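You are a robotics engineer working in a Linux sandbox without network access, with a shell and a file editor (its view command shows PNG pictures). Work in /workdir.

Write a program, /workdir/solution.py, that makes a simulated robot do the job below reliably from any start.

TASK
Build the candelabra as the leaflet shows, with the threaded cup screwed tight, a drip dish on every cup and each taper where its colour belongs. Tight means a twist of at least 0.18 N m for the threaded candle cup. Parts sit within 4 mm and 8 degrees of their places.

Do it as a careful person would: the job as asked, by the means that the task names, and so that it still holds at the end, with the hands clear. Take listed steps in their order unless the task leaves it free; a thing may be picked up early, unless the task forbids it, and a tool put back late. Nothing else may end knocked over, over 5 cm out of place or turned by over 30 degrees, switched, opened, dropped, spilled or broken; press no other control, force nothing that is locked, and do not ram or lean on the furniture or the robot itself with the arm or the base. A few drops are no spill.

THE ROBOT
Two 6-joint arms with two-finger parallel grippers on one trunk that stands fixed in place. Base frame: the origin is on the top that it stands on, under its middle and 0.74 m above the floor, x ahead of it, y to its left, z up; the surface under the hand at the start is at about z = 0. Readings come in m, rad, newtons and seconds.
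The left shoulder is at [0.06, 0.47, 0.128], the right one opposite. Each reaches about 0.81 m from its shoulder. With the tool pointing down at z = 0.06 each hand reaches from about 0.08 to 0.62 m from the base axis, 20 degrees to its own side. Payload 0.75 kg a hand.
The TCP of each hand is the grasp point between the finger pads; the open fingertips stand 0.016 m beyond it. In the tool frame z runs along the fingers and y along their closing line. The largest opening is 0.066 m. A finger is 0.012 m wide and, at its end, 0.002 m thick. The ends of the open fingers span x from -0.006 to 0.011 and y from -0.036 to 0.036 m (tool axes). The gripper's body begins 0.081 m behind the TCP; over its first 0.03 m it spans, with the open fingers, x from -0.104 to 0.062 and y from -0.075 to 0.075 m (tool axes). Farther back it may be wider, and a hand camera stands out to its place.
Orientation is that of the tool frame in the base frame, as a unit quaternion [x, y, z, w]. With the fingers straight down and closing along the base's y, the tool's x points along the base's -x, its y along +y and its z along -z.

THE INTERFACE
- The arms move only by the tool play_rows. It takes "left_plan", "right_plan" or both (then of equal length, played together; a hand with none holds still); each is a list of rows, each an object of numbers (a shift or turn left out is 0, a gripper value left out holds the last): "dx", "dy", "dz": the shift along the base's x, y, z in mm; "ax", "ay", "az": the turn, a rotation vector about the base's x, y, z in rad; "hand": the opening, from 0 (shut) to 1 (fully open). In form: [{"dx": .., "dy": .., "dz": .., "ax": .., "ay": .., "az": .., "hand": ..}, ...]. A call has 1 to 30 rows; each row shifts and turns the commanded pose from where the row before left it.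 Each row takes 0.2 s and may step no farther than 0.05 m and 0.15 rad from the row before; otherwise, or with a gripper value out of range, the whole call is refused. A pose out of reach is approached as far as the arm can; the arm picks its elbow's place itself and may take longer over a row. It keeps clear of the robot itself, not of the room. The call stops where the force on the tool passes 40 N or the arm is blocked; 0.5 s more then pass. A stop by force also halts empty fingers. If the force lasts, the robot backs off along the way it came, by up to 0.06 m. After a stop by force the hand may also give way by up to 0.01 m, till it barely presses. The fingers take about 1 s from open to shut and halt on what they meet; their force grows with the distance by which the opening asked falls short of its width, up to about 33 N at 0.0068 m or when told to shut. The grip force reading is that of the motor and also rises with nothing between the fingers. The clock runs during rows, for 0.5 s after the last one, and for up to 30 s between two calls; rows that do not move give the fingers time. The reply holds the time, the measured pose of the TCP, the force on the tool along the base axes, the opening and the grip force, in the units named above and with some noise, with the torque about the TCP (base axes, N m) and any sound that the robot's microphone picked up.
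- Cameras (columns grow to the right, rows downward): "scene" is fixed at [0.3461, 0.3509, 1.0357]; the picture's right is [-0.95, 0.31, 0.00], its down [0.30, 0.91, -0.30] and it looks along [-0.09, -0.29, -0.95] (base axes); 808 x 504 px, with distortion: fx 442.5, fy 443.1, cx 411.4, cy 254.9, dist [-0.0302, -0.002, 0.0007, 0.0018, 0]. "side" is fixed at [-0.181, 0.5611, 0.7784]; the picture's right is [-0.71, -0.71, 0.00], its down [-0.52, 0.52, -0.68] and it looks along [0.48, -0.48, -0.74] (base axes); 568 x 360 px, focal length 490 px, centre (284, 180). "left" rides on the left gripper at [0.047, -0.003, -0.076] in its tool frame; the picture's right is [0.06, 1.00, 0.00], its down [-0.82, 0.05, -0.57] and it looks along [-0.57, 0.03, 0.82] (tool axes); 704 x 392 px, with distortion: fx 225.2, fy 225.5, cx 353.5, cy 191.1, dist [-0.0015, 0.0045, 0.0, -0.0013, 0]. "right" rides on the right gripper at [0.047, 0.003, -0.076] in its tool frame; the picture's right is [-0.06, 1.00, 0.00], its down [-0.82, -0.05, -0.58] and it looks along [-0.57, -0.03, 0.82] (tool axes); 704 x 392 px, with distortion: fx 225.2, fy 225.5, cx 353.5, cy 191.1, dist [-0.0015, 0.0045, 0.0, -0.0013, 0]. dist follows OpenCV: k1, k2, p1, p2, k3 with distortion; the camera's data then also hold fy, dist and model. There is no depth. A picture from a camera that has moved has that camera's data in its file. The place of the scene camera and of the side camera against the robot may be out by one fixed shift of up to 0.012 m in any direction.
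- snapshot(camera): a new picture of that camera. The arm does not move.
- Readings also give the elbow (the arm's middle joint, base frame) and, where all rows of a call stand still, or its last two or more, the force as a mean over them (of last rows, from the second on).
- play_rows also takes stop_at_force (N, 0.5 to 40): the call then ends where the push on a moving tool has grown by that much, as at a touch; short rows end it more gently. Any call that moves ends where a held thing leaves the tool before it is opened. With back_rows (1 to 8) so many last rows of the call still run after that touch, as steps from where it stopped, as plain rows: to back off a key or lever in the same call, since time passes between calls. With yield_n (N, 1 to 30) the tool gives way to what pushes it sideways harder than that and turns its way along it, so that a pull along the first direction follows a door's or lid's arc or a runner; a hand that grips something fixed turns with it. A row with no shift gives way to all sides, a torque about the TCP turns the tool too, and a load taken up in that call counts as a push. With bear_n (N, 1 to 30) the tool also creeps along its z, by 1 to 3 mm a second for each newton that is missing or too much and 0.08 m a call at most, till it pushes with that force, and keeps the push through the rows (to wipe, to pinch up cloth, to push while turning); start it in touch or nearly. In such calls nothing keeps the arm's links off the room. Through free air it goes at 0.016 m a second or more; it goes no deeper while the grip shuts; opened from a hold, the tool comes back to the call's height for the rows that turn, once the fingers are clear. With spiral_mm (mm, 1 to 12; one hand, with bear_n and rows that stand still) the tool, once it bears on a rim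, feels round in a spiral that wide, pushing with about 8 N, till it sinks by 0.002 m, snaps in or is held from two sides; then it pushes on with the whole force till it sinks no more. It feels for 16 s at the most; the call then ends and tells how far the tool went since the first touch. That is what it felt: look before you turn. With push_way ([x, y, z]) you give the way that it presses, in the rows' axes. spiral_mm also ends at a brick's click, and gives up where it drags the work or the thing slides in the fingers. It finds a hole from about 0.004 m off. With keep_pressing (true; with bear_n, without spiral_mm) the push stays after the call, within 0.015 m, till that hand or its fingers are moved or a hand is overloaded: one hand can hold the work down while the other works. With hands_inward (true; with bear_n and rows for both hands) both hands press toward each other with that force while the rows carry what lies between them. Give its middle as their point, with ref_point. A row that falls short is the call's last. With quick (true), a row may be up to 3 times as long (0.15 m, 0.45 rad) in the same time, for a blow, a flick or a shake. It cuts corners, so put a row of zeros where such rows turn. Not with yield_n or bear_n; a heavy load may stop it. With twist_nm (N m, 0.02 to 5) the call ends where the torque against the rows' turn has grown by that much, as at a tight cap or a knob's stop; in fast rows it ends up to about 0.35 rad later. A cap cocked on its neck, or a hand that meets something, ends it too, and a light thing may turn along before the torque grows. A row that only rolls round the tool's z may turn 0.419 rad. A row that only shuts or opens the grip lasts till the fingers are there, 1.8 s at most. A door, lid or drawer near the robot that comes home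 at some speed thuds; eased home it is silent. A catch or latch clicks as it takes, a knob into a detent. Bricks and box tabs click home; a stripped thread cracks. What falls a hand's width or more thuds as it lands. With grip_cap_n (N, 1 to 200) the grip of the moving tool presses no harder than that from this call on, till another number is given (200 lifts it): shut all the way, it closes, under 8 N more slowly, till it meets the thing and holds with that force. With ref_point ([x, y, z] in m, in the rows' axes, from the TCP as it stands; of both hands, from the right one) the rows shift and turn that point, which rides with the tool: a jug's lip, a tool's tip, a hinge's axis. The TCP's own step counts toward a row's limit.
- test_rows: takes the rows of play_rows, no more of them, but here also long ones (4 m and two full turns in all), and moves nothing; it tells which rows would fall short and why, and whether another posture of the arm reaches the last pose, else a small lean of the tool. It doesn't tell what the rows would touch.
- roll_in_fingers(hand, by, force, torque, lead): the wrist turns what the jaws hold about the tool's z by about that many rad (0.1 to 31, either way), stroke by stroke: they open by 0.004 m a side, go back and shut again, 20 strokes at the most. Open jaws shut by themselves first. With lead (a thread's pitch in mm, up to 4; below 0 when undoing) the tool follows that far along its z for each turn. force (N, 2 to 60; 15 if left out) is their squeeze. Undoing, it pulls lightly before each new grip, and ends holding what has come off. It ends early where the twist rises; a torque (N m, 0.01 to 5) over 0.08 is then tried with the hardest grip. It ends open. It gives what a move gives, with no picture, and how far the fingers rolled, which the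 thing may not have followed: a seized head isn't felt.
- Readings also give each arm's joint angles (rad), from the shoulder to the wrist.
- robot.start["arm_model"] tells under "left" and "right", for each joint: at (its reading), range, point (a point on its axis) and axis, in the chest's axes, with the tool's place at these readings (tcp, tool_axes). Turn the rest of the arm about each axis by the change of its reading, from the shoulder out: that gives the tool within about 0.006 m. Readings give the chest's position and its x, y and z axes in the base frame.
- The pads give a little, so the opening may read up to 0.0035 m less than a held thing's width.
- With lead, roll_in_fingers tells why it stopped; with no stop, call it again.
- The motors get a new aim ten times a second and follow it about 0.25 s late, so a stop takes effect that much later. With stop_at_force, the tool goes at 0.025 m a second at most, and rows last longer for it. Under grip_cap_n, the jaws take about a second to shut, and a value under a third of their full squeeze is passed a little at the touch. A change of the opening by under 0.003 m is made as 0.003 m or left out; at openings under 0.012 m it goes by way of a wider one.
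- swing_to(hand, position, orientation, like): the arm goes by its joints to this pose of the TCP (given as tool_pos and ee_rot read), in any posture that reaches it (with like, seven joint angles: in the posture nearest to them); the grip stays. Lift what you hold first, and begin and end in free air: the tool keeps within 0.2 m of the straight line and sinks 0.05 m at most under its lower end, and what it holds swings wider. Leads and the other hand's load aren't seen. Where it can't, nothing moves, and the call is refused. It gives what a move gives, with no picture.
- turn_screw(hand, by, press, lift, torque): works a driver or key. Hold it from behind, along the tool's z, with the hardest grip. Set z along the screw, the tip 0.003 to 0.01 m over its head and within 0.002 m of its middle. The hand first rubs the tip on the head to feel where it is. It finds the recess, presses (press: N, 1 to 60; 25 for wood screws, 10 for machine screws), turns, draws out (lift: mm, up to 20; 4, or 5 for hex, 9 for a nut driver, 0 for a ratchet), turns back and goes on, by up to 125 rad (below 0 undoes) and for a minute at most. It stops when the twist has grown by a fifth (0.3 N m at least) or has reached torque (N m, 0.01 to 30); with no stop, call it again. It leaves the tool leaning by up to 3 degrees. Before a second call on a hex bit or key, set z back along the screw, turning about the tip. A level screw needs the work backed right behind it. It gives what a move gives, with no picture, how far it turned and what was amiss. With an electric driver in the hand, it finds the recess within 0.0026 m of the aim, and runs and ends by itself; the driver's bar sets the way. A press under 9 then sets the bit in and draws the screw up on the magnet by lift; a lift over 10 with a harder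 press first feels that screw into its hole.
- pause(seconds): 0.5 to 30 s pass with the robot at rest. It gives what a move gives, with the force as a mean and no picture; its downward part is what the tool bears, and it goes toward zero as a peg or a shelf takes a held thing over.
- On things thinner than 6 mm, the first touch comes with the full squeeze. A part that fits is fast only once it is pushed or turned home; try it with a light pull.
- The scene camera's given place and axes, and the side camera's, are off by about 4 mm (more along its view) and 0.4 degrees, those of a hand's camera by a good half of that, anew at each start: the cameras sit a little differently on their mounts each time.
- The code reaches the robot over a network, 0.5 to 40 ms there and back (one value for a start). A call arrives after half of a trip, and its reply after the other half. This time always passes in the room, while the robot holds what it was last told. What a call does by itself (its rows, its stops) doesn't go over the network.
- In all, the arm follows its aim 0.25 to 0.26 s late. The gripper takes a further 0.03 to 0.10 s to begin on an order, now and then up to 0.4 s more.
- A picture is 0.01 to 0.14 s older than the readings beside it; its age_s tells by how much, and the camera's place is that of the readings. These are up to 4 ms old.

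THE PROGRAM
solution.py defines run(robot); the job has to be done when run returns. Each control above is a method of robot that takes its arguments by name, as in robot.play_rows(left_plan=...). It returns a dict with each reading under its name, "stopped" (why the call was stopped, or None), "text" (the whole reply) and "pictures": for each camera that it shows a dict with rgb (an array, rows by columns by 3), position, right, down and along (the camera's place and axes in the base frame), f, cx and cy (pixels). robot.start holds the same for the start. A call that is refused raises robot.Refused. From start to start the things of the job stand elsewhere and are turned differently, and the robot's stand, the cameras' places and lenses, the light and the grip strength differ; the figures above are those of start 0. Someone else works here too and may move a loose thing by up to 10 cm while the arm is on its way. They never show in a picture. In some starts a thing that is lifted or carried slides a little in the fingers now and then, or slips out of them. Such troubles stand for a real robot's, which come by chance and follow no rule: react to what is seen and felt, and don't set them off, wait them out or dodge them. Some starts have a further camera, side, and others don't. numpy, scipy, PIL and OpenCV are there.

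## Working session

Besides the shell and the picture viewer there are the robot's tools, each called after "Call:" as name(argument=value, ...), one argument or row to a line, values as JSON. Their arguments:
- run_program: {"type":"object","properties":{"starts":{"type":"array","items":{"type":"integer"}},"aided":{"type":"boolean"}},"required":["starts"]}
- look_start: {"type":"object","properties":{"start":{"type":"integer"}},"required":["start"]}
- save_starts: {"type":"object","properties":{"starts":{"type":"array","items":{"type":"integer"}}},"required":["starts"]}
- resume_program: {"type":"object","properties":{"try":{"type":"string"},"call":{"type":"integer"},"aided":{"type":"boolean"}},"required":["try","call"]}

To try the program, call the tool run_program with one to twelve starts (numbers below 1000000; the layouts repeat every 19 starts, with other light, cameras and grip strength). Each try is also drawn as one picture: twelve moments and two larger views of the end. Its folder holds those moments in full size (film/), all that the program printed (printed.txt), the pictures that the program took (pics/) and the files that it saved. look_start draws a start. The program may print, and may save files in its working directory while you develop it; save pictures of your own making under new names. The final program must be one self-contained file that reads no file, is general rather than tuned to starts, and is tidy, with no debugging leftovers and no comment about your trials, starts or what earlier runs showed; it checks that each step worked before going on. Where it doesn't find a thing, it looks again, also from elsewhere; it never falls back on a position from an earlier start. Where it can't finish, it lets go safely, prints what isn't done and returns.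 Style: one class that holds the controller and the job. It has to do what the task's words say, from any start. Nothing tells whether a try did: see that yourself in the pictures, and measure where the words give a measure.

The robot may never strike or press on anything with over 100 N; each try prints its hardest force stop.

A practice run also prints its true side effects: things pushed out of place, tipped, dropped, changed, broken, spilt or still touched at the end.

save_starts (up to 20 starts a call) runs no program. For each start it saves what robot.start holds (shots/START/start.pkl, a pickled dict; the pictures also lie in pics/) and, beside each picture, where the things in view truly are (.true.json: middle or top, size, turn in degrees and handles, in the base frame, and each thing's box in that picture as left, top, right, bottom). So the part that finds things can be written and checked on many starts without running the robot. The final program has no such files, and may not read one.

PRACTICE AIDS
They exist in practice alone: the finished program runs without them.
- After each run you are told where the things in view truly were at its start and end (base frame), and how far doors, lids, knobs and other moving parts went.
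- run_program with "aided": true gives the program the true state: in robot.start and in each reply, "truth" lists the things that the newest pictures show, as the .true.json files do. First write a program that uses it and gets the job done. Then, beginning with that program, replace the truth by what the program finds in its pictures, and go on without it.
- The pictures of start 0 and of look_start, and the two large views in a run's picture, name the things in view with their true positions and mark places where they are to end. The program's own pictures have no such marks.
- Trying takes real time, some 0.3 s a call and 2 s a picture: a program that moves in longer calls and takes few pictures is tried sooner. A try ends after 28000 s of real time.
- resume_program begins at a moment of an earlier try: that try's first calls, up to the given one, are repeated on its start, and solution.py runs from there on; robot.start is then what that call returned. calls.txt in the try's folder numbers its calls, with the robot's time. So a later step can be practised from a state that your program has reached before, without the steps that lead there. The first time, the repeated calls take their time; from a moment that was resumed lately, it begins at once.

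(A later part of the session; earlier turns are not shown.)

```bash
cd /workdir && cat src/p5.py
```

```text
    # Moving.  A move that goes wrong raises RuntimeError, from which the job recovers.

    def play(self, hand, poses, opening=None, touching=False, **options):
        """Commands the tool through poses; tells whether nothing stopped it, as only a `touching` move may be."""
        twists = []
        for before, after in zip([hand.command, *poses], poses):
            twist = difference(after, before)
            count = int(max(np.linalg.norm(twist[:3]) / 0.048, np.linalg.norm(twist[3:]) / 0.14)) + 1
            twists += [twist / count] * count
        rows = [dict(zip(("dx", "dy", "dz", "ax", "ay", "az"), map(float, twist * ROW_UNITS))) for twist in twists]
        if opening is not None:
            rows[0]["hand"] = min(opening * MM / FULL_OPENING, 1.0)
        for first in range(0, len(rows), 30):
            if not self.accept(hand, self.robot.play_rows(**{hand.name + "_plan": rows[first:first + 30]}, **options)):
                if touching:
                    return False
                raise RuntimeError(f"the {hand.name} arm was stopped on its way")
        hand.command = poses[-1]
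        return True

    def accept(self, hand, reply):
        """Takes in the reply to a hand's move; tells whether the move went as commanded."""
        for each in self.hands:
            self.read(each, reply)
        hand.stop = reply["stopped"] or "out of reach" * ("out of reach" in reply["text"])
        if hand.stop:
            self.note("accept", hand.stop)
            hand.command, hand.headings, hand.bias = hand.reading, np.zeros(6), np.zeros(6)
        part = self.part_in(hand)
        if part and hand.grasp and (not self.holds(hand) or "left the tool" in hand.stop):
            self.lose(part, fallen=True)
            hand.grasp = None
            raise RuntimeError(f"the {part.kind} slipped out of the fingers")
        return not hand.stop

    def part_in(self, hand):
        return next((thing for thing in self.things if thing.parent is hand), None)

    @staticmethod
    def holds(hand):
        return -5 < hand.gap / MM - hand.grasp.width < 4

    @staticmethod
    def aim_for(hand, angles):
        """Where the soft joints have to be sent to come to these readings."""
        load = np.r_[0, gravity_load(*arm_chain(hand.shoulder, angles)), 0]
        return angles + hand.bias - JOINT_SAG * load + hand.headings * (JOINT_FRICTION + LOAD_FRICTION * np.abs(load))

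    def follow(self, hand, postures, **options):
        """Moves through joint readings, and learns by how much the joints fall short of them."""
        aims, farthest = [], hand.angles
        for after in postures:
            turned = (np.abs(after - farthest) > LEAST_REVERSAL) & (np.sign(after - farthest) != hand.headings)
            hand.headings, hand.bias = np.where(turned, np.sign(after - farthest), hand.headings), hand.bias * ~turned
            farthest = np.where(hand.headings * (after - farthest) > 0, after, farthest)
            aims += [self.aim_for(hand, angles) for angles in ([after] if aims else [hand.angles, after])]
        if self.play(hand, [arm_chain(hand.shoulder, aim)[0] for aim in aims], **options) and not options.get("touching"):
            hand.bias = np.clip(hand.bias + farthest - hand.angles, -0.04, 0.04)

    def fix_command(self, hand):
        """Names the pose that the arm is to hold, since the one that rows count from changes with a stop or a push."""
        tool = arm_chain(hand.shoulder, self.aim_for(hand, hand.angles))[0]
        try:
            reply = self.robot.swing_to(hand=hand.name, position=tool[:3, 3].tolist(), like=hand.joints.tolist(),
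                                        orientation=Rotation.from_matrix(tool[:3, :3]).as_quat().tolist())
        except self.robot.Refused:
            return
        hand.command = tool
        self.accept(hand, reply)

    def angles_for(self, hand, tool):
        """The joint readings at which the tool truly has this pose."""
        errors = self.state[hand.index]
        angles = arm_angles(hand.shoulder + errors[BASE], tool @ shift(*-errors[TOOL]))
        angles = angles - self.joint_errors(hand, angles) @ errors[:BASE.start]
        backlash = np.clip(hand.backlash + (angles - hand.angles) / 0.005, -1, 1)
        return angles + errors[BACKLASH] * (backlash - hand.backlash)

    def glide(self, hand, tool, step=12 * MM, **options):
        """Moves the tool along a straight line."""
        start = self.pose_of(hand)
        twist = difference(tool, start)
        count = int(max(np.linalg.norm(twist[:3]) / step, np.linalg.norm(twist[3:]) / 0.06)) + 1
        postures = [self.angles_for(hand, nudged(start, twist * (row + 1) / count)) for row in range(count)]
        self.follow(hand, postures, **options)

    def reach(self, hand, tool, tolerance):
        """Comes down to a pose and makes up for what the soft joints fall short, but doesn't push on what stops it."""
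        bias, miss = hand.bias, np.inf
        for _ in range(4):
            self.glide(hand, tool)
            tool = shift(0, 0, min((self.pose_of(hand) - tool)[2, 3], 0)) @ tool  # going back up would overshoot
            before, miss = miss, np.linalg.norm((self.pose_of(hand) - tool)[:3, 3])
            if miss < tolerance or miss > max(0.8 * before, 2.5 * MM):
                break
        if miss > tolerance + 2 * MM:
            hand.bias = bias
            self.follow(hand, [hand.angles], touching=True)
        if miss > 6 * MM:
            raise RuntimeError(f"something is in the {hand.name} hand's way")

    def trim(self, hand, offset):
        """Shifts the tool a little, coming in from the same side each time so that the joints stick alike."""
        goal = shift(*offset) @ hand.command
        sideways = np.cross([0, 0, 1], goal[:3, 3] - hand.shoulder)
        back = 3 * MM * sideways / np.linalg.norm(sideways) + [0, 0, 8 * MM]
        self.play(hand, [shift(*share * back) @ goal for share in (1, 1, 0.4, 0, 0)])

    def sink(self, hand, depth, sideways=(0, 0)):
        """Lowers the tool slowly without turning its aim."""
        shares = np.linspace(0, 1, int(depth / (2.6 * MM)) + 2)[1:]
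        poses = [shift(*share * np.r_[sideways, -depth]) @ hand.command for share in shares]
        return self.play(hand, poses, touching=True)

    def lower(self, hand, goal, firmly_below=0.0):
        """Lowers the held part to a pose, or till it meets something; gives the height that is left.

        Only within `firmly_below` of the goal, where the part slides in a guide, is it pushed on past a first check.
        """
        def miss():
            return difference(goal, self.pose_of(self.part_in(hand)))[:3]

        checks, steered = 0, np.zeros(2)
        while checks <= 2 * (4 * MM < -miss()[2] < firmly_below) and -miss()[2] > 1.2 * MM:
            before = miss()
            depth = np.clip(-before[2], 3 * MM, 5 * MM)
            sideways = np.clip(steered + 0.5 * before[:2], -3 * MM, 3 * MM) - steered
            steered += sideways
            moved_on = self.sink(hand, depth, sideways)
            self.note("down", np.r_[miss(), 0, 0, 0])
            checks += 3 * (not moved_on) + ((miss() - before)[2] < 0.3 * depth)
        return -miss()[2]

    def roll(self, hand, angle, pace=0.13, lead=0.0, **options):
        """Rolls the tool about its own axis; tells whether nothing stopped it."""
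        angles = np.linspace(0, angle, int(abs(angle) / pace) + 2)[1:]
        return self.play(hand, [hand.command @ shift(0, 0, lead * each) @ turn(0, 0, each) for each in angles],
                         touching=True, **options)

    def rise(self, hand, height):
        """Lifts the tool straight up, as far as the arm's reach allows."""
        while height > 5 * MM and self.angles_for(hand, shift(0, 0, height) @ self.pose_of(hand))[2] < 0.35:
            height -= 5 * MM
        self.glide(hand, shift(0, 0, height) @ self.pose_of(hand))

    def set_opening(self, hand, opening, force=GRIP_FORCE):
        self.play(hand, [hand.command], opening, touching=True, grip_cap_n=force)

    def travel(self, hand, tool, opening=None):
        """Takes the tool to a pose by a way that keeps clear of everything known."""
        hand.bias = np.zeros(6)
        self.fix_command(hand)
        postures = self.free_way(hand, self.angles_for(hand, tool), opening)
        if postures is None:
            raise RuntimeError(f"the {hand.name} arm has no free way")
        hand.free_height = 0.0
        self.follow(hand, postures, opening=opening)
        hand.free_height = tool[2, 3]

    # Planning.

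    def layout(self):
        """The kind and pose of everything that isn't in a hand, by id."""
        return {id(thing): (thing.kind, self.pose_of(thing)) for thing in self.known() + self.fixtures
                if self.lineage(thing)[-1].kind != "hand"}

    @staticmethod
    def obstacles(layout, without=None, extra=np.zeros((0, 3))):
        clouds = [moved(pose, shape_of(kind).cloud) for key, (kind, pose) in layout.items() if key != id(without)]
        return cKDTree(np.vstack([extra, *clouds]), balanced_tree=False)

    def other(self, hand):
        return self.hands[hand is self.hands[0]]

    def arm_shell(self, hand):
        """Points on the outside of an arm as it stands."""
        tool, points, _ = self.true_chain(hand)
        spheres = np.vstack([placed(tool, hand_spheres(66)), link_spheres(points)])
        return np.vstack([spheres[:, :3] + spheres[:, 3:] * way for way in (*np.eye(3), *-np.eye(3))])

    def room_gauge(self, hand, opening):
        """A function that tells how far the arm, with what it holds, keeps from all else in a posture."""
        obstacles = self.obstacles(self.layout(), extra=self.arm_shell(self.other(hand)))
        spheres = hand_spheres(max(int(hand.gap / MM), opening or 0))
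        for thing in self.known():
            if self.lineage(thing)[-1] is hand:
                cloud = moved(inverse(self.pose_of(hand)) @ self.pose_of(thing), shape_of(thing.kind).cloud[::4])
                spheres = np.vstack([spheres, np.c_[cloud, np.zeros(len(cloud))]])
        errors = hand.joint_errors @ self.state[hand.index][:BASE.start]
        floor = self.top * (self.foot.local is None)

        def room(angles):
            tool, points, _ = arm_chain(hand.shoulder, angles + errors)
            gripper = placed(tool, spheres)
            most = min(headroom(gripper) - floor, body_room(angles), AMPLE_ROOM)
            return clearance(obstacles, np.vstack([gripper, link_spheres(points)]), most)

        return room

    def free_way(self, hand, goal, opening):
        """Postures, one to a row, that lead to the goal without touching anything; None if none are found."""
        def stretch(before, after):
            """Postures from one towards another as far as the way is free, closer together where there is less room."""
            postures, share, gap = [], 0, room(before)
            while share < 1:
                share += np.clip(gap / AMPLE_ROOM, 0.2, 1) / max(rows_between(before, after), 0.1)
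                angles = before + share * (after - before) if share < 1 else after
                gap = room(angles)
                if gap < min(wanted * MM, *(end_gap + (widening * rows_between(angles, end) - 3) * MM for end_gap, end in ends)):
                    break
                postures.append(angles)
            return postures

        room, random = self.room_gauge(hand, opening), np.random.default_rng(len(self.setbacks))
        ends = [(room(end), end) for end in (hand.angles, goal)]
        for wanted, widening, tries in ((32, 7, 300), (22, 4, 400), (14, 2, 600), (8, 1, 1000)):  # mm, mm a row from the ends
            way = connect(hand.angles, goal, stretch, islice(postures_near(hand, hand.angles, goal, random), tries))
            if way:
                return straighten(way, stretch)[1:]
        return None

    def postures_for(self, hand, tools):
        """About the joint readings for poses of the tool, good enough to judge them by."""
        return arm_angles(hand.shoulder, tools) - self.state[hand.index][:6]

    def site(self, kind, pose, grasps, lift, obstacles):
        """The ways to take or leave a part at a pose: for each hand and grasp, a bound on the cost and the best way."""
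        tools = pose @ spins_of(kind)[None] @ np.array([grasp.pose for grasp in grasps])[:, None]
        slant = np.where(tools[..., 2, 2] < -0.45, 4 * tools[..., 2, 1] ** 2, np.inf)
        slant += sum(3 * np.exp(-np.linalg.norm((tools - tool) * [2, 2, 2, 25], axis=(2, 3))) for tool in self.setbacks)
        costs = np.array([slant + sum(strain(hand, self.postures_for(hand, shift(0, 0, z) @ tools)) for z in (0, lift))
                          for hand in self.hands])

        @lru_cache(maxsize=None)
        def best(side, index):
            hand, spheres, result = self.hands[side], hand_spheres(grasps[index].opening), (np.inf, None)
            for spin in np.argsort(costs[side, index]):
                cost, tool = costs[side, index, spin], tools[index, spin]
                if cost >= result[0]:
                    break
                swept = np.vstack([placed(shift(0, 0, z) @ tool, spheres) for z in (0, 0.012, lift / 2, lift)])
                if headroom(swept) < 0.2 * MM or headroom(swept[swept[:, 3] > 0]) < 2 * MM:
                    continue
                links = link_spheres(arm_chain(hand.shoulder, arm_angles(hand.shoulder, tool))[1])
                own = clearance(surface_of(kind), placed(inverse(pose), swept), 10 * MM)
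                room = clearance(obstacles, np.vstack([swept, links]), 20 * MM) if own > 2.5 * MM else 0
                if room > 3 * MM:
                    sight = moved(tool, np.outer(np.linspace(0.35, 0.8, 6), CAMERA_PLACE))
                    cost += 4 * (obstacles.query(sight, distance_upper_bound=0.01)[0].min() < 7 * MM)
                    cost += [20, 20, 1.5] @ np.exp(-np.array([own / 1.5, room / 3, headroom(swept) / 1.5]) / MM)
                    result = min(result, (cost, tool), key=lambda way: way[0])
            return result

        return Record(pose=pose, grasps=grasps, bounds=costs.min(axis=2), best=best)

    def transfer(self, part, source, target, seating=False):
        """The best way to take a part from one site to another with one hand, if there is any."""
        dislikes = np.array([grasp.dislike + (grasp.blindness if seating else 0) for grasp in source.grasps])
        bounds, best = dislikes + source.bounds / 2 + target.bounds, Record(cost=np.inf)
        for side, index in zip(*np.unravel_index(np.argsort(bounds, axis=None), bounds.shape)):
            if bounds[side, index] >= best.cost:
                break
            first, take = source.best(side, index)
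            second, give = target.best(side, index) if take is not None else (np.inf, None)
            if dislikes[index] + first / 2 + second < best.cost:
                best = Record(cost=dislikes[index] + first / 2 + second, hand=self.hands[side], part=part, take=take,
                              grasp=source.grasps[index], source=source.pose, seating=seating,
                              target=give @ inverse(take) @ source.pose)
        return best if best.cost < np.inf else None

    def stands(self, kind, tilt, obstacles):
        """Free poses on the table for a part tilted by so many degrees: some that both hands reach, some for each."""
        spots = np.array([shift(x, y, 0) for x in np.arange(0.08, 0.56, 0.02) for y in np.arange(-0.46, 0.47, 0.02)])
        yaws = range(0, 360, 45) if tilt else range(0, 180, 30) if kind in BRANCHES else (0,)
        rests = np.array([turn(0, 0, yaw * DEGREE) @ grounded(kind, turn(tilt * DEGREE, 0, 0)) for yaw in yaws])
        cloud, flat = shape_of(kind).cloud, cKDTree(obstacles.data[obstacles.data[:, 2] < 0.3, :2])
        outlines = np.array([moved(rest, cloud[::len(cloud) // 30])[:, :2] for rest in rests])
        room = flat.query(spots[:, None, None, :2, 3] + outlines, distance_upper_bound=0.08)[0].min(axis=2)
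        tools = spots[:, None] @ np.array([spin @ shift(0, 0, 0.05) @ pointing(lean * DEGREE)
                                           for spin in spins_of("cup")[::4] for lean in (10, 35)])
        left, right = (strain(hand, self.postures_for(hand, tools)).min(axis=1) for hand in self.hands)
        crowding = 40 * np.maximum(0.08 - room, 0).mean(axis=1) + 2 * np.abs(spots[:, 1, 3])
        crowding[room.max(axis=1) < 0.03] = np.inf
        poses = []
        for cost in ([left + right] * 3 + [3 * left, 3 * right]) * (1 if tilt else 2) + [3 * left, 3 * right]:
            best = np.argmin(cost + crowding)
            if cost[best] + crowding[best] < np.inf:
                poses += list(spots[best] @ rests[room[best] >= 0.03])
                crowding[np.linalg.norm((spots - spots[best])[:, :2, 3], axis=1) < 0.06] = np.inf
        return poses

    def relay(self, part, layout, spots):
        """A part's pose and, if obstacles are given for `spots`, free ones for it, with the transfers between them."""
        @lru_cache(maxsize=None)
        def site(place, purpose):
            return self.site(part.kind, poses[place], grasps_of(part.kind, purpose), HOVER, obstacles)

        @lru_cache(maxsize=None)
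        def leg(start, end):
            purposes = ("carry", "turn") if upright[start] and upright[end] else ("turn",)
            return next(filter(None, (self.transfer(part, site(start, each), site(end, each)) for each in purposes)), None)

        poses, obstacles = [layout[id(part)][1]], self.obstacles(layout, without=part)
        if spots is not None:
            poses += self.stands(part.kind, 0, spots)
            poses += self.stands(part.kind, max(RESTS[part.kind][:2]), spots) if poses[0][2, 2] < 0.9 else []
        upright = [pose[2, 2] > 0.9 for pose in poses]
        return Record(site=site, leg=leg, upright=upright, places=range(1, len(poses)), obstacles=obstacles)

    def route(self, part, seat, lift, layout, stops):
        """Transfers that bring a part to its seat, with so many stops on the table; None if there are none."""
        @lru_cache(maxsize=None)
        def last(start):
            purpose = "screw" if part.kind == "cup" else "carry" if relay.upright[start] else "turn"
            if relay.upright[start] or part.kind == "taper":
                return self.transfer(part, relay.site(start, purpose), goal(purpose), seating=True)
            return None

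        @lru_cache(maxsize=None)
        def goal(purpose):
            return self.site(part.kind, seat, grasps_of(part.kind, purpose), lift, relay.obstacles)

        relay = self.relay(part, layout, self.obstacles(layout, without=part) if stops else None)
        leg, places = relay.leg, relay.places
        routes = [[[last(0)]],
                  ([leg(0, stop), last(stop)] for stop in places if last(stop)),
                  ([leg(0, first), leg(first, stop), last(stop)] for first in places if leg(0, first)
                   for stop in islice(filter(last, places), 3))][stops]
        return min(islice(filter(all, routes), 8), key=self.cost_of, default=None)

    @staticmethod
    def cost_of(route):
        return sum(leg.cost + (4 if leg.part.kind == "taper" and not leg.seating else 2) for leg in route) if route else np.inf
```

```bash
cd /workdir && cat src/p4.py
```

```text
class CandelabraBuilder:
    """Controls the robot and builds the candelabra."""

    def __init__(self, robot):
        self.robot = robot
        self.state, self.covariance = np.zeros(0), np.zeros((0, 0))
        self.hands = [self.new_hand(name) for name in ("left", "right")]
        self.fixed_cameras = [self.new_body(name, local=camera_pose(picture), spreads=spread(8, 8, 0.5, 0.5))
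                              for name, picture in robot.start["pictures"].items() if name in ("scene", "side")]
        self.things = [self.new_body(kind, colour=colour) for kind, colour in THINGS]
        self.fixtures = [self.new_body("trunk", local=np.eye(4)),
                         *(self.new_body("plinth", local=shift(*hand.shoulder[:2], 0)) for hand in self.hands)]
        self.foot = self.named("foot")[0]
        self.post = self.new_body("post", self.foot, shift(0, 0, 88 * MM), spread(0, spin=30), "brass")
        self.things.append(self.post)
        self.steps = self.leaflet_steps()
        self.mirages, self.setbacks, self.attempt = [], [], None
        self.arranged = self.troubled = self.done = False
        self.top = 0.17  # the height that the hands keep while it isn't known where the candelabra stands

    # What is known: the poses of hands, cameras and things, in one filter.

    def new_states(self, spreads):
        index = slice(len(self.state), len(self.state) + len(spreads))
        self.state = np.pad(self.state, (0, len(spreads)))
        self.covariance = np.pad(self.covariance, (0, len(spreads)))
        self.covariance[index, index] = np.diag(spreads ** 2)
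        return index

    def new_body(self, kind, parent=None, local=None, spreads=np.zeros(6), colour=None):
        """A camera or thing at a pose in its parent's frame; without a pose it is yet to be found."""
        return Record(index=self.new_states(spreads), kind=kind, parent=parent, local=local, colour=colour,
                      last_seen=None, fallen=False, seen_closely=False, step=None)

    def new_hand(self, name):
        start = self.robot.start
        shoulder = np.add(start["chest position"], start["arm_model"][name]["point"][1])
        hand = Record(index=self.new_states(ARM_SPREAD), kind="hand", name=name, parent=None, shoulder=shoulder,
                      senses=np.array([-1, 1, 1, -1, 1, -1]) if name == "left" else np.ones(6), angles=None,
                      backlash=np.zeros(6), headings=np.zeros(6), bias=np.zeros(6), stop="", grasp=None,
                      free_height=0.0)
        self.state[hand.index][BACKLASH] = 0.002
        hand.fingers = [self.new_body(kind, hand) for kind in ("first finger", "second finger")]
        self.read(hand, start)
        hand.command = hand.reading
        mount = inverse(arm_chain(shoulder, hand.angles)[0]) @ camera_pose(start["pictures"][name])
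        hand.camera = self.new_body(name, hand, mount, spread(4, 4, 0.2, 0.2))
        return hand

    def named(self, kind, colour=None):
        return [thing for thing in self.things if thing.kind == kind and colour in (None, thing.colour)]

    @staticmethod
    def lineage(body):
        """The body and all that it rests on."""
        bodies = [body]
        while bodies[-1].parent is not None:
            bodies.append(bodies[-1].parent)
        return bodies

    def is_built(self, thing):
        return any(body is self.foot for body in self.lineage(thing))

    def known(self):
        return [thing for thing in self.things
                if all(body.kind == "hand" or body.local is not None for body in self.lineage(thing))]

    @staticmethod
    def joint_errors(hand, angles):
        """The matrix that gives the errors of the joints from the first states of an arm."""
        sag = np.eye(6)[:, 1:5] * gravity_load(*arm_chain(hand.shoulder, angles))
        return np.hstack([np.eye(6), sag, -np.diag(hand.backlash), np.eye(6)])

    def true_chain(self, hand):
        errors = self.state[hand.index]
        angles = hand.angles + hand.joint_errors @ errors[:BASE.start]
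        tool, points, axes = arm_chain(hand.shoulder + errors[BASE], angles)
        return tool @ shift(*errors[TOOL]), points, axes

    def pose_of(self, body):
        if body is None:
            return np.eye(4)
        if body.kind == "hand":
            return self.true_chain(body)[0]
        return self.pose_of(body.parent) @ nudged(body.local, self.state[body.index])

    def jacobian_of(self, body):
        """How a body's pose changes with the state."""
        jacobian = np.zeros((6, len(self.state)))
        if body.kind == "hand":
            tool, points, axes = self.true_chain(body)
            jacobian[:, body.index] = np.hstack([arm_jacobian(tool, points, axes) @ body.joint_errors,
                                                 np.eye(6)[:, :3], both(tool)[:, :3]])
            return jacobian
        parent = self.pose_of(body.parent)
        if body.parent is not None:
            jacobian = carry((self.pose_of(body) - parent)[:3, 3]) @ self.jacobian_of(body.parent)
        jacobian[:, body.index] += both(parent)
        return jacobian

    def seen_from(self, camera, body):
        """A body's pose in the frame of a camera, and how that changes with the state."""
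        eye, pose = self.pose_of(camera), self.pose_of(body)
        jacobian = self.jacobian_of(body) - carry((pose - eye)[:3, 3]) @ self.jacobian_of(camera)
        return inverse(eye) @ pose, both(eye).T @ jacobian

    def attach(self, body, parent, pose, spreads):
        """Starts the estimate of a body anew, at a pose in the base frame."""
        body.parent, body.local = parent, inverse(self.pose_of(parent)) @ pose
        self.state[body.index] = self.covariance[body.index] = self.covariance[:, body.index] = 0
        self.loosen(body, spreads)

    def loosen(self, body, spreads):
        """Adds doubt about a body's pose; one that is held turns about the fingers."""
        root = np.diag(spreads)
        if body.parent is not None and body.parent.kind == "hand":
            root = carry(body.local[:3, 3]) @ root
        self.covariance[body.index, body.index] += root @ root.T

    def absorb(self, camera, body, fit):
        """Corrects the state by a fitted pose, trusting it no further than the shape's model goes."""
        sight = fit.pose[:3, 3]
        floor = np.diag(spread(0.15, 0.15, 0.25, 0.25) ** 2) * (400 if body.kind in SCENERY else 1)
        floor[:3, :3] += 0.008 ** 2 * np.outer(sight, sight) + 0.0005 ** 2 * (sight @ sight) * np.eye(3)
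        soften = np.linalg.inv(np.eye(6) + fit.weight @ floor)
        weight, pull, before = soften @ fit.weight, soften @ fit.pull, self.state
        for _ in range(3):
            pose, jacobian = self.seen_from(camera, body)
            shared = self.covariance @ jacobian.T
            gain = shared @ np.linalg.inv(np.eye(6) + weight @ jacobian @ shared)
            self.state = before + gain @ (pull + weight @ (difference(fit.pose, pose) + jacobian @ (self.state - before)))
        self.covariance = self.covariance - gain @ weight @ shared.T
        self.covariance = (self.covariance + self.covariance.T) / 2

    # Looking.

    def view_of(self, camera):
        view = make_view(self.robot.snapshot(camera=camera.kind)["pictures"][camera.kind])
        view.camera, view.fits = camera, {}
        return view

    def screens(self, view):
        """What may hide something else from the view, by the id of each body."""
        to_camera = inverse(self.pose_of(view.camera))
        bodies = self.known() + self.fixtures + (view.camera.parent.fingers if view.camera.parent else [])
        return {id(body): screen(shape_of(body.kind), to_camera @ self.pose_of(body)) for body in bodies}

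    def confirm(self, view, body, screens=None, least=0.55):
        """Fits a known body to the view and, if enough of its outline is there, learns from it."""
        others = [faces for key, faces in (screens or self.screens(view)).items() if key != id(body)]
        pose, jacobian = self.seen_from(view.camera, body)
        edge_on = body.kind == "dish" and abs(pose[:3, 2] @ pose[:3, 3]) < np.sin(EDGE_ON) * np.linalg.norm(pose[:3, 3])
        fit = view.fits[id(body)] = None if edge_on else align(
            view, colour_map(view, body.colour), shape_of(body.kind), pose, jacobian @ self.covariance @ jacobian.T, others)
        if fit is not None:
            fit.good = fit.agreement > least and fit.table < 0.35 and fit.colour > 0.15
            if fit.good:
                self.absorb(view.camera, body, fit)
                body.seen_closely |= np.linalg.norm(pose[:3, 3]) < 0.22
        return fit is not None and fit.good

    def study(self, view, first=()):
        """Confirms the known things in a view, those given and the largest first."""
        to_camera = inverse(self.pose_of(view.camera))

        def apparent_size(thing):
            shape = shape_of(thing.kind)
            points = moved(to_camera @ self.pose_of(thing), shape.cloud[::10])
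            return in_picture(view, points).mean() * min(shape.radius, 0.07) / np.linalg.norm(points.mean(axis=0))

        sizes = {id(thing): apparent_size(thing) for thing in self.known()}
        things = [thing for thing in self.known() if sizes[id(thing)] * view.focal[0] > 12
                  and (thing is not self.post or self.post_turn_known())]
        things.sort(key=lambda thing: (thing.kind in SCENERY, id(thing) not in map(id, first), -sizes[id(thing)]))
        for _ in range(2):
            screens = self.screens(view)
            things = [thing for thing in things if not self.confirm(view, thing, screens)]
        for thing in self.known():
            if thing.kind in ("cup", "taper") and thing.parent is None and abs(self.pose_of(thing)[2, 2]) < 0.5:
                self.check_ends(view, thing)

    def check_ends(self, view, thing):
        """Turns the estimate of a lying thing end for end if the view clearly speaks for that."""
        fit, shape = view.fits.get(id(thing)), shape_of(thing.kind)
        if fit is None or fit.size < 40:
            return
        eye, flip = self.pose_of(view.camera), shift(*shape.middle) @ turn(np.pi, 0, 0) @ shift(*-shape.middle)
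        spreads = self.resting_spread(thing, self.pose_of(thing), 3, 4)
        others = [faces for key, faces in self.screens(view).items() if key != id(thing)]
        rival = align(view, colour_map(view, thing.colour), shape, fit.pose @ flip,
                      both(eye).T @ np.diag(spreads ** 2) @ both(eye), others)
        if rival is not None and rival.support > fit.support + 0.08 and rival.agreement > 0.4:
            self.attach(thing, None, eye @ rival.pose, spreads)
            self.confirm(view, thing)

    def post_turn_known(self):
        return self.covariance[self.post.index, self.post.index][5, 5] < (10 * DEGREE) ** 2

    def fits_for(self, view, thing):
        """What a view says about a thing and about all that is built on the same foot."""
        built = self.is_built(thing)
        return list(filter(None, (view.fits.get(id(other)) for other in self.known()
                                  if other is thing or built and self.is_built(other))))

    def shows(self, view, thing):
        return sum(fit.size * (fit.good - 0.3) for fit in self.fits_for(view, thing)) > 0

    def look(self, hand, *wanted):
        """Takes a picture with a hand's camera, which has to show the wanted things about where they should be."""
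        view = self.view_of(hand.camera)
        roots = [self.foot if self.is_built(thing) else thing for thing in wanted]
        self.study(view, roots)
        for thing, root in zip(wanted, roots):
            if not self.fits_for(view, thing):
                if thing.parent is hand:
                    continue
                raise RuntimeError(f"the {thing.kind} is out of sight")
            before = self.state.copy(), self.covariance.copy()
            for doubt in (3, 9):
                if not self.shows(view, thing):
                    self.loosen(root, self.doubt_about(root, doubt))
                    self.study(view, [root])
            if not self.shows(view, thing) and root.seen_closely and root is not self.foot:
                self.state, self.covariance = before
                self.confirm(view, thing, least=0.35)  # glare may blot out much of an outline
            if not self.shows(view, thing) and root.parent is None:
                self.lose(root)
                raise RuntimeError(f"the {root.kind} isn't where it was")
        return view

    def loose(self):
        """The parts that are known to be on the table."""
        return [thing for thing in self.known() if thing.parent is None and thing.kind not in SCENERY]

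    def drop_absent(self, view):
        """Gives up each loose part in whose place the view shows the bare table; tells whether there was any."""
        screens, count = self.screens(view), len(self.missing())
        for thing in self.loose():
            if id(thing) not in view.fits:
                self.confirm(view, thing, screens, least=np.inf)
            fit = view.fits[id(thing)]
            if fit is not None and fit.table > fit.colour + 0.35 and fit.agreement < 0.35 and fit.size > 15:
                self.loosen(thing, self.doubt_about(thing, 5))
                if not self.confirm(view, thing, screens):
                    self.lose(thing)
        return len(self.missing()) > count

    def doubt_about(self, thing, size):
        """How a thing may have moved unseen, by about `size` mm."""
        if thing.parent is not None and thing.parent.kind == "hand":
            return np.array([size * MM, 0.1 * size * MM, size * MM, 0.5 * size * DEGREE, 2 * size * DEGREE, 0.5 * size * DEGREE])
        return self.resting_spread(thing, self.pose_of(thing), size, size / 2) * np.r_[1, 1, [size / 9] * 3, 1]

    def missing(self):
        return [thing for thing in self.things if thing.local is None]

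    def lose(self, thing, fallen=False):
        """Gives up the estimate of a thing's pose; if it was only ever seen from afar, that was a mirage."""
        thing.last_seen, thing.fallen = self.pose_of(thing)[:3, 3], thing.fallen or fallen
        if not thing.seen_closely:
            self.mirages.append((thing.kind, thing.last_seen))
        if thing is self.foot:
            self.top = max(self.top, *(moved(self.pose_of(other), shape_of(other.kind).vertices)[:, 2].max()
                                       for other in self.known() if self.is_built(other)))
            self.loosen(self.post, spread(0, spin=30))
        thing.parent, thing.local, thing.seen_closely, self.arranged = None, None, False, False

    def claim(self, view, least):
        """Searches a view for all things that are missing; a camera far away isn't believed twice about a place."""
        for thing in self.missing():
            if self.claim_seated(view, thing):
                continue
            for score, fit, pose in self.detect(view, thing):
                mirage = any(kind == thing.kind and np.linalg.norm(place - pose[:3, 3]) < 0.02 for kind, place in self.mirages)
                if score > least and fit.agreement > 0.3 and not (mirage and fit.pose[2, 3] > 0.3):
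                    self.attach(thing, None, pose, self.resting_spread(thing, pose, 60, 15))
                    self.absorb(view.camera, thing, fit)
                    break

    def claim_seated(self, view, thing):
        """Tells whether a view shows a missing part in the place to which it was last brought."""
        step = thing.step
        if step is None or step.part is not None or self.foot.local is None or view.camera.parent is None:
            return False
        seat = self.pose_of(step.holder) @ step.place
        self.attach(thing, step.holder, seat, spread(0.7, 3 if thing.kind == "cup" else 0.7, 1.5, 2))
        if np.linalg.norm((seat - self.pose_of(view.camera))[:3, 3]) < 0.25 and self.confirm(view, thing, least=0.65):
            step.part = None if thing.kind == "cup" else thing
            return True
        thing.parent = thing.local = None
        return False

    def detect(self, view, thing):
        """Searches the whole table in the view for things of one kind; gives the poses, best first."""
        eye, shape = self.pose_of(view.camera), shape_of(thing.kind)
        screens, rack, found = self.screens(view), self.named("rack")[0], []
        for rests in rests_of(thing.kind, thing.fallen):
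            in_rack = thing.kind == "taper" and rests[0][2, 2] > 0.9
            colours = colour_map(view, thing.colour) * over_table(view, eye)
            colours *= uncovered(view, [faces for key, faces in screens.items() if not (in_rack and key == id(rack))])
            for cover, pose in likely_poses(view, inverse(eye), colours, thing.kind, rests, 1 if thing.kind == "leaflet" else 10):
                prior = both(eye).T @ np.diag(self.resting_spread(thing, pose, 4, 3) ** 2) @ both(eye)
                fit = align(view, colours, shape, inverse(eye) @ pose, prior, list(screens.values()))
                if fit is not None:
                    found.append((cover if thing.kind == "leaflet" else fit.score, fit, eye @ fit.pose))
        return sorted(found, key=lambda entry: -entry[0] - 0.5 * entry[1].agreement)

    @staticmethod
    def resting_spread(thing, pose, across, spin):
        """How well a thing on the table is known; round things that stand upright have no spin."""
        if thing.kind == "taper":
            return spread(across, 1, 1.5, spin * (pose[2, 2] < 0.9))
        if pose[2, 2] < 0.9:
            return spread(across, 1.5, 4, spin)
        return spread(across, 0.2, 0.2, spin * (thing.kind in (*BRANCHES, *SCENERY)))

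    def read(self, hand, reply):
        """Takes in a hand's readings."""
        hand.reading = shift(*reply[hand.name + "_tool_pos"])
        hand.reading[:3, :3] = Rotation.from_quat(reply[hand.name + "_ee_rot"]).as_matrix()
        hand.joints = np.array(reply[hand.name + "_joint angles"], float)
        angles = hand.joints[JOINT_READINGS] * hand.senses
        tool, points, axes = arm_chain(hand.shoulder, angles)
        weights = np.array([12, 12, 12, 1.4, 1.4, 1.4])
        jacobian = arm_jacobian(tool, points, axes) * weights[:, None]
        angles += np.linalg.solve(jacobian.T @ jacobian + np.eye(6), jacobian.T @ (weights * difference(hand.reading, tool)))
        if hand.angles is not None:
            step = angles - hand.angles
            hand.backlash = np.clip(hand.backlash + step / 0.005, -1, 1)
            wander = np.arange(hand.index.start, hand.index.stop)[WANDER]
            kept = np.exp(-np.linalg.norm(step) / 0.5 - np.minimum(np.abs(step), 0.005) * 6)
            self.state[wander] *= kept
            self.covariance[wander] *= kept[:, None]
            self.covariance[:, wander] *= kept
            self.covariance[wander, wander] += (1 - kept ** 2) * ARM_SPREAD[WANDER] ** 2
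        hand.angles, hand.joint_errors = angles, self.joint_errors(hand, angles)
        hand.gap = reply[hand.name + "_finger_gap"]
        for finger, side in zip(hand.fingers, (1, -1)):
            finger.local = shift(0, side * hand.gap / 2, 0)
```

```bash
cd /workdir && sed -n 1,75p src/p1.py; cat a13.py; cat a75.py; cat dv.py
```

```text
"""Builds the candelabra of the leaflet with a two-armed robot.

The parts are found by their colour and outline, and their known shapes are then fitted to the edges
in the pictures.  One Kalman filter holds the poses of the parts together with the errors of the arms
and cameras, so that a hand can be steered by what its own camera sees.
"""
from functools import lru_cache
from itertools import chain, islice
from types import SimpleNamespace as Record

import cv2
import numpy as np
from scipy.spatial import cKDTree
from scipy.spatial.transform import Rotation

MM = 0.001
DEGREE = np.pi / 180

# The arms: waist (limits counted towards the trunk), shoulder, elbow, forearm roll, wrist pitch, wrist roll.
UPPER_ARM = np.array([0.0595, 0.0, 0.3])
FOREARM = 0.3
HAND_LENGTH = 0.2
JOINT_LOW = np.array([-1.6, -1.45, 0.5, -2.4, 0.3, -2.9])
JOINT_HIGH = np.array([1.315, 1.15, 2.95, 2.4, 2.1, 2.9])
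JOINT_READINGS = [0, 1, 3, 4, 5, 6]

# The soft joints: rad by which one trails its aim, and rad more of that and of sag for each N m that it bears.
JOINT_FRICTION = np.array([3, 9, 3, 2.5, 4, 3]) * 0.001
LOAD_FRICTION = np.array([0, 1.65, 1.5, 0, 0, 0]) * 0.001
LEAST_REVERSAL = np.array([1, 6, 1, 1, 1, 1]) * 0.001  # a joint that is turned back jumps by about this much
JOINT_SAG = np.array([0, 3.6, 2.2, 7, 0, 0]) * 0.001
FULL_OPENING = 66 * MM
FINGERTIP = 16 * MM
CAMERA_PLACE, CAMERA_AXIS = np.array([47, 0, -76]) * MM, np.array([-0.57, 0, 0.82])  # roughly, in the tool's frame
ROW_UNITS = np.array([1000, 1000, 1000, 1, 1, 1])

# Errors of an arm: joint offsets, sag, backlash, a part that wanders with the posture, base and tool.
ARM_SPREAD = 0.001 * np.array([25, 25, 25, 30, 30, 60, 8, 15, 30, 30, 2, 2, 2, 2, 2, 2,
                               2, 2, 3, 4, 4, 5, 4, 4, 3, 2, 2, 2])
BACKLASH, WANDER, BASE, TOOL = slice(10, 16), slice(16, 22), slice(22, 25), slice(25, 28)

# Colours as stretches between two values of log red/green, log blue/green and log brightness, all
# taken against the green of the table.
COLOURS = {
    "table": [((0.02, 0.01, -0.5), (0.0, 0.0, 0.0)), ((-0.03, -0.02, 0.0), (0.06, 0.03, 0.35))],
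    "grey": [((0.19, 0.10, -0.1), (0.26, 0.13, 0.5))],
    "dark": [((0.22, 0.13, -1.2), (0.23, 0.13, -0.3))],
    "white": [((0.25, 0.11, 0.45), (0.26, 0.14, 0.9))],
    "blue": [((0.04, 0.28, 0.1), (0.14, 0.22, 0.0)), ((0.04, 0.27, 0.5), (0.17, 0.19, 0.45))],
    "pink": [((0.64, 0.17, 0.0), (0.38, 0.18, 0.4)), ((0.64, 0.17, 0.2), (0.48, 0.14, -0.2))],
    "cream": [((0.32, 0.0, 0.1), (0.29, 0.07, 0.7))],
    "brass": [((0.52, -0.42, 0.1), (0.3, -0.1, 0.6)), ((0.45, -0.3, -0.2), (0.32, -0.14, -0.1)),
              ((0.48, -0.42, 0.4), (0.3, -0.3, 0.5))],
    "wood": [((0.54, -0.13, 0.0), (0.42, -0.05, -0.3)), ((0.52, -0.14, 0.2), (0.38, -0.06, 0.4))],
}
FINEST_STEP = 0.4 * MM  # outlines so near that a pixel is finer than this are judged in coarser steps
EDGE_ON = 17 * DEGREE  # a dish that is seen flatter than this tells nothing
COLOUR_SPREAD = np.array([0.05, 0.05, 0.22], np.float32)

TABLE = ((-0.07, 0.72), (-0.6, 0.62))  # the stretch of x and of y in which things are looked for
THINGS = [("leaflet", "white"), ("foot", "brass"), ("long arm", "brass"), ("short arm", "brass"), ("cup", "brass"),
          ("bead", "white"), ("collar", "blue"), ("taper", "pink"), ("taper", "pink"), ("taper", "blue"),
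          ("taper", "blue"), ("taper", "cream"), ("rack", "wood"), *[("dish", "grey")] * 5]

SCENERY = ("leaflet", "rack")
BRANCHES = {"long arm": 110, "short arm": 80}  # the arms of the candelabra, with the mm from hub to cup

# The tilts (degrees) at which a thing comes to rest: as it is laid out, and after a fall.
RESTS = {"long arm": (0, 102, 85, 180), "short arm": (0, 102, 85, 180), "bead": (0, 90), "cup": (90, 0, 77, 103, 180),
         "dish": (0, 90, 180), "taper": (0, 90)}

# How a part is held: its width there, the heights on its axis at which it may be taken, and how far
# behind the fingertips that place lies when it stands and when it lies (mm).
GRIPS = {"foot": (40, (62,), 8, 8), "long arm": (36, (11,), 7, 7), "short arm": (36, (11,), 7, 7),
         "bead": (39, (12,), 8, 11), "collar": (43, (6.5,), 3.5, 3.5), "cup": (27, (37,), 9, 11),
from dv import *
LEAF=pickle.load(open('leaf.pkl','rb'))
def true_builder(s):
    d=pickle.load(open(f'shots/{s}/start.pkl','rb'));b=CandelabraBuilder(Record(start=d));T=truth(s)
    for th in b.things:
        c=[t for t in T if t['name']==tname(th)]
        if not c: continue
        t=c[0];T.remove(t);P=turn(0,0,t['yaw']*DEGREE)@(turn(0,-np.pi/2,0) if t['tilt']>45 else np.eye(4));P[:3,3]=t['centre']-P[:3,2]*t['size'][2]/2
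        if th.kind=='taper':
            P[2,3]=.008
            if th.colour=='cream': b.attach(b.named('rack')[0],None,shift(0,0,-.008)@P,np.zeros(6))
        b.attach(th,None,P,np.zeros(6))
    if s in LEAF: b.attach(b.named('leaflet')[0],None,LEAF[s],np.zeros(6))
    return b
def plan(b):
    L=b.layout();used=b.built_ids();out=[];steps=b.steps_left()
    while steps:
        t0=time.time();st,r=b.next_move(steps,L,used);steps=[x for x in steps if x is not st]
        p=r[-1].part if r else [p for p in b.named(st.kind,st.colour) if id(p) not in used][0]
        P=L[id(st.holder)][1]@st.place;used.add(id(p));room=b.obstacles({k:e for k,e in L.items() if k not in used}).query(moved(P,shape_of(st.kind).cloud))[0].min()
        out.append((st.colour or st.kind)[:2]+':'+('+'.join('%s%.0f/%.1f'%(l.hand.name[0],np.degrees(np.arccos(-l.grasp.pose[2,2]))*-np.sign(l.grasp.pose[2,0]),l.cost) for l in r) if r else 'XXXX%s'%L[id(p)][1][:2,3])+('(room%.0f)'%(room*1e3) if room<.02 else '')+('[%.0fs]'%(time.time()-t0) if time.time()-t0>3 else ''))
        L[id(p)]=(st.kind,P)
    return ' '.join(out)
def arranged(b,out):
    for t in b.things: t.seen_closely=True
    b.note=lambda *v:out.append('%s q%.0f u%d %.0f;'%(np.round(v[1]*100).tolist(),*v[2:]) if v[0]=='prospect' else 'REMEDY %s %s->%s'%(v[1],np.round(v[2][:2]*100).tolist(),np.round(v[3][:2]*100).tolist()))
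    b.drag_foot=b.carry_out=lambda l:b.attach(l.part,None,l.target,np.zeros(6))
    for i in range(5):
        if not b.arranged: b.arrange()
if __name__=='__main__':
  for s in eval(sys.argv[1]):
    b=true_builder(s);out=[];t0=time.time();arranged(b,out)
    print(s,' '.join(out),'%.0fs\n    '%(time.time()-t0),plan(b),flush=True)
import sys,glob,collections
S=collections.defaultdict(list)
for run in sys.argv[1:]:
  for d in sorted(glob.glob('runs/%s_*'%run)):
    cur=None
    for l in open(d+'/log.txt'):
        w=l.split()
        if len(w)<3 or w[0]=='look': continue
        if w[2]=='leg':
            cur=None
            if w[-3]=='1': cur=dict(low=0,trim=0,tr=0,at=d[5:8]+d[14:]+':'+w[0]);S[w[3],round(float(w[-1])/6.5)*6.5].append(cur)
        elif cur is None: continue
        elif w[2]=='lowered': cur['low']+=1
        elif w[2]=='trim': cur['trim']+=1
        elif w[2]=='TROUBLE' and cur['trim']+cur['low']: cur['tr']+=1
        elif w[2]=='left': cur=None
for k in sorted(S):
    v=[c for c in S[k] if c['low']+c['trim']]
    if v: print(k,len(v),'trims %.1f'%(sum(c['trim'] for c in v)/len(v)),'multi',[(c['at'],c['low'],c['tr']) for c in v if c['low']>1 or c['tr']])
import pickle,json,time,sys,glob
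for f in sorted(glob.glob('/workdir/src/p?.py')): pass
exec(compile(''.join(open(f).read() for f in sorted(glob.glob('/workdir/src/p?.py'))),'/workdir/all.py','exec'))
from truth import truth
from mont import mont
np.set_printoptions(precision=2,suppress=True,linewidth=170)
TN={'foot':'candelabra foot','long arm':'long candelabra arm','short arm':'short candelabra arm','bead':'china bead','collar':'china collar','dish':'drip dish','cup':'threaded candle cup'}
def tname(t): return t.colour+' taper' if t.kind=='taper' else TN.get(t.kind)
def terr(T,thing,pose):
    c=moved(pose,shape_of(thing.kind).middle);d=[np.linalg.norm((c-t['centre'])[:2]) for t in T if t['name']==tname(thing)]
    return min(d)*1000 if d else -1
def overlay(b,view,s=1):
    im=cv2.resize(np.uint8(view.image[:,:,::-1]),None,fx=s,fy=s,interpolation=cv2.INTER_CUBIC);S=b.screens(view);E=inverse(b.pose_of(view.camera))
    for t in b.known()+(view.camera.parent.fingers if view.camera.parent else []):
        P=E@b.pose_of(t);l=contour(view,shape_of(t.kind),P,[f for k,f in S.items() if k!=id(t)]);f=view.fits.get(id(t))
        for x,y in (project(view,moved(P,l.points))+.5)*s-.5: im[int(y+.5):int(y+.5)+1+(s>2),int(x+.5):int(x+.5)+1+(s>2)]=(255,0,0) if f is None else (255,0,255) if f.good else (0,0,255)
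    return im
import os
def rundir(r): return sorted(glob.glob(f'/workdir/runs/{r}*'))[0] if not os.path.isdir(str(r)) else r
def load(run,n,study=True):
    d,cam,pic,T=pickle.load(open(f'{rundir(run)}/look{n:03d}.pkl','rb'));b=CandelabraBuilder.__new__(CandelabraBuilder);b.__dict__.update(d)
    pic['rgb']=cv2.imdecode(pic['rgb'],-1);v=make_view(pic);v.camera=cam;v.fits={};v.rgb=pic['rgb'];v.truth=T
    if study: b.study(v)
    return b,v
def looks(run): return sorted(int(f[f.rindex('look')+4:-4]) for f in glob.glob(rundir(run)+'/look*.pkl'))
def zoom(b,v,point,half,size=300,plain=False,flip=False):
    X=moved(inverse(b.pose_of(v.camera)),np.array(point));c=project(v,X);r=half*v.focal[0]/X[2];s=size/2/r
    im=cv2.warpAffine(v.rgb[:,:,::-1],np.array([[s,0,size/2-c[0]*s],[0,s,size/2-c[1]*s]]),(size,size),flags=cv2.INTER_CUBIC)
    if not plain:
      S=b.screens(v);E=inverse(b.pose_of(v.camera))
      for t in b.known()+(v.camera.parent.fingers if v.camera.parent else []):
        P=E@b.pose_of(t);l=contour(v,shape_of(t.kind),P,[f for k,f in S.items() if k!=id(t)]);f=v.fits.get(id(t))
        for (x,y),rim in zip((project(v,moved(P,l.points))-c)*s+size/2,l.rim):
            if 0<x<size-1 and 0<y<size-1: im[int(y):int(y)+2,int(x):int(x)+2]=(255,255,0) if f is None else ((255,0,255) if rim else (255,0,0)) if f.good else (0,0,255)
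    return im
def mid(b,t): return moved(b.pose_of(t),shape_of(t.kind).middle)
_load=load
def load(run,n,study=True):
    b,v=_load(run,n,False)
    for t in b.things: t.__dict__.setdefault('seen_closely',True);t.__dict__.setdefault('step',None)
    b.__dict__.setdefault('top',.17)
    if study: b.study(v)
    return b,v
_load2=load
def load(run,n,study=True):
    b,v=_load2(run,n,False)
    if 'fixtures' not in b.__dict__: b.fixtures=[b.trunk]
    if study: b.study(v)
    return b,v
```

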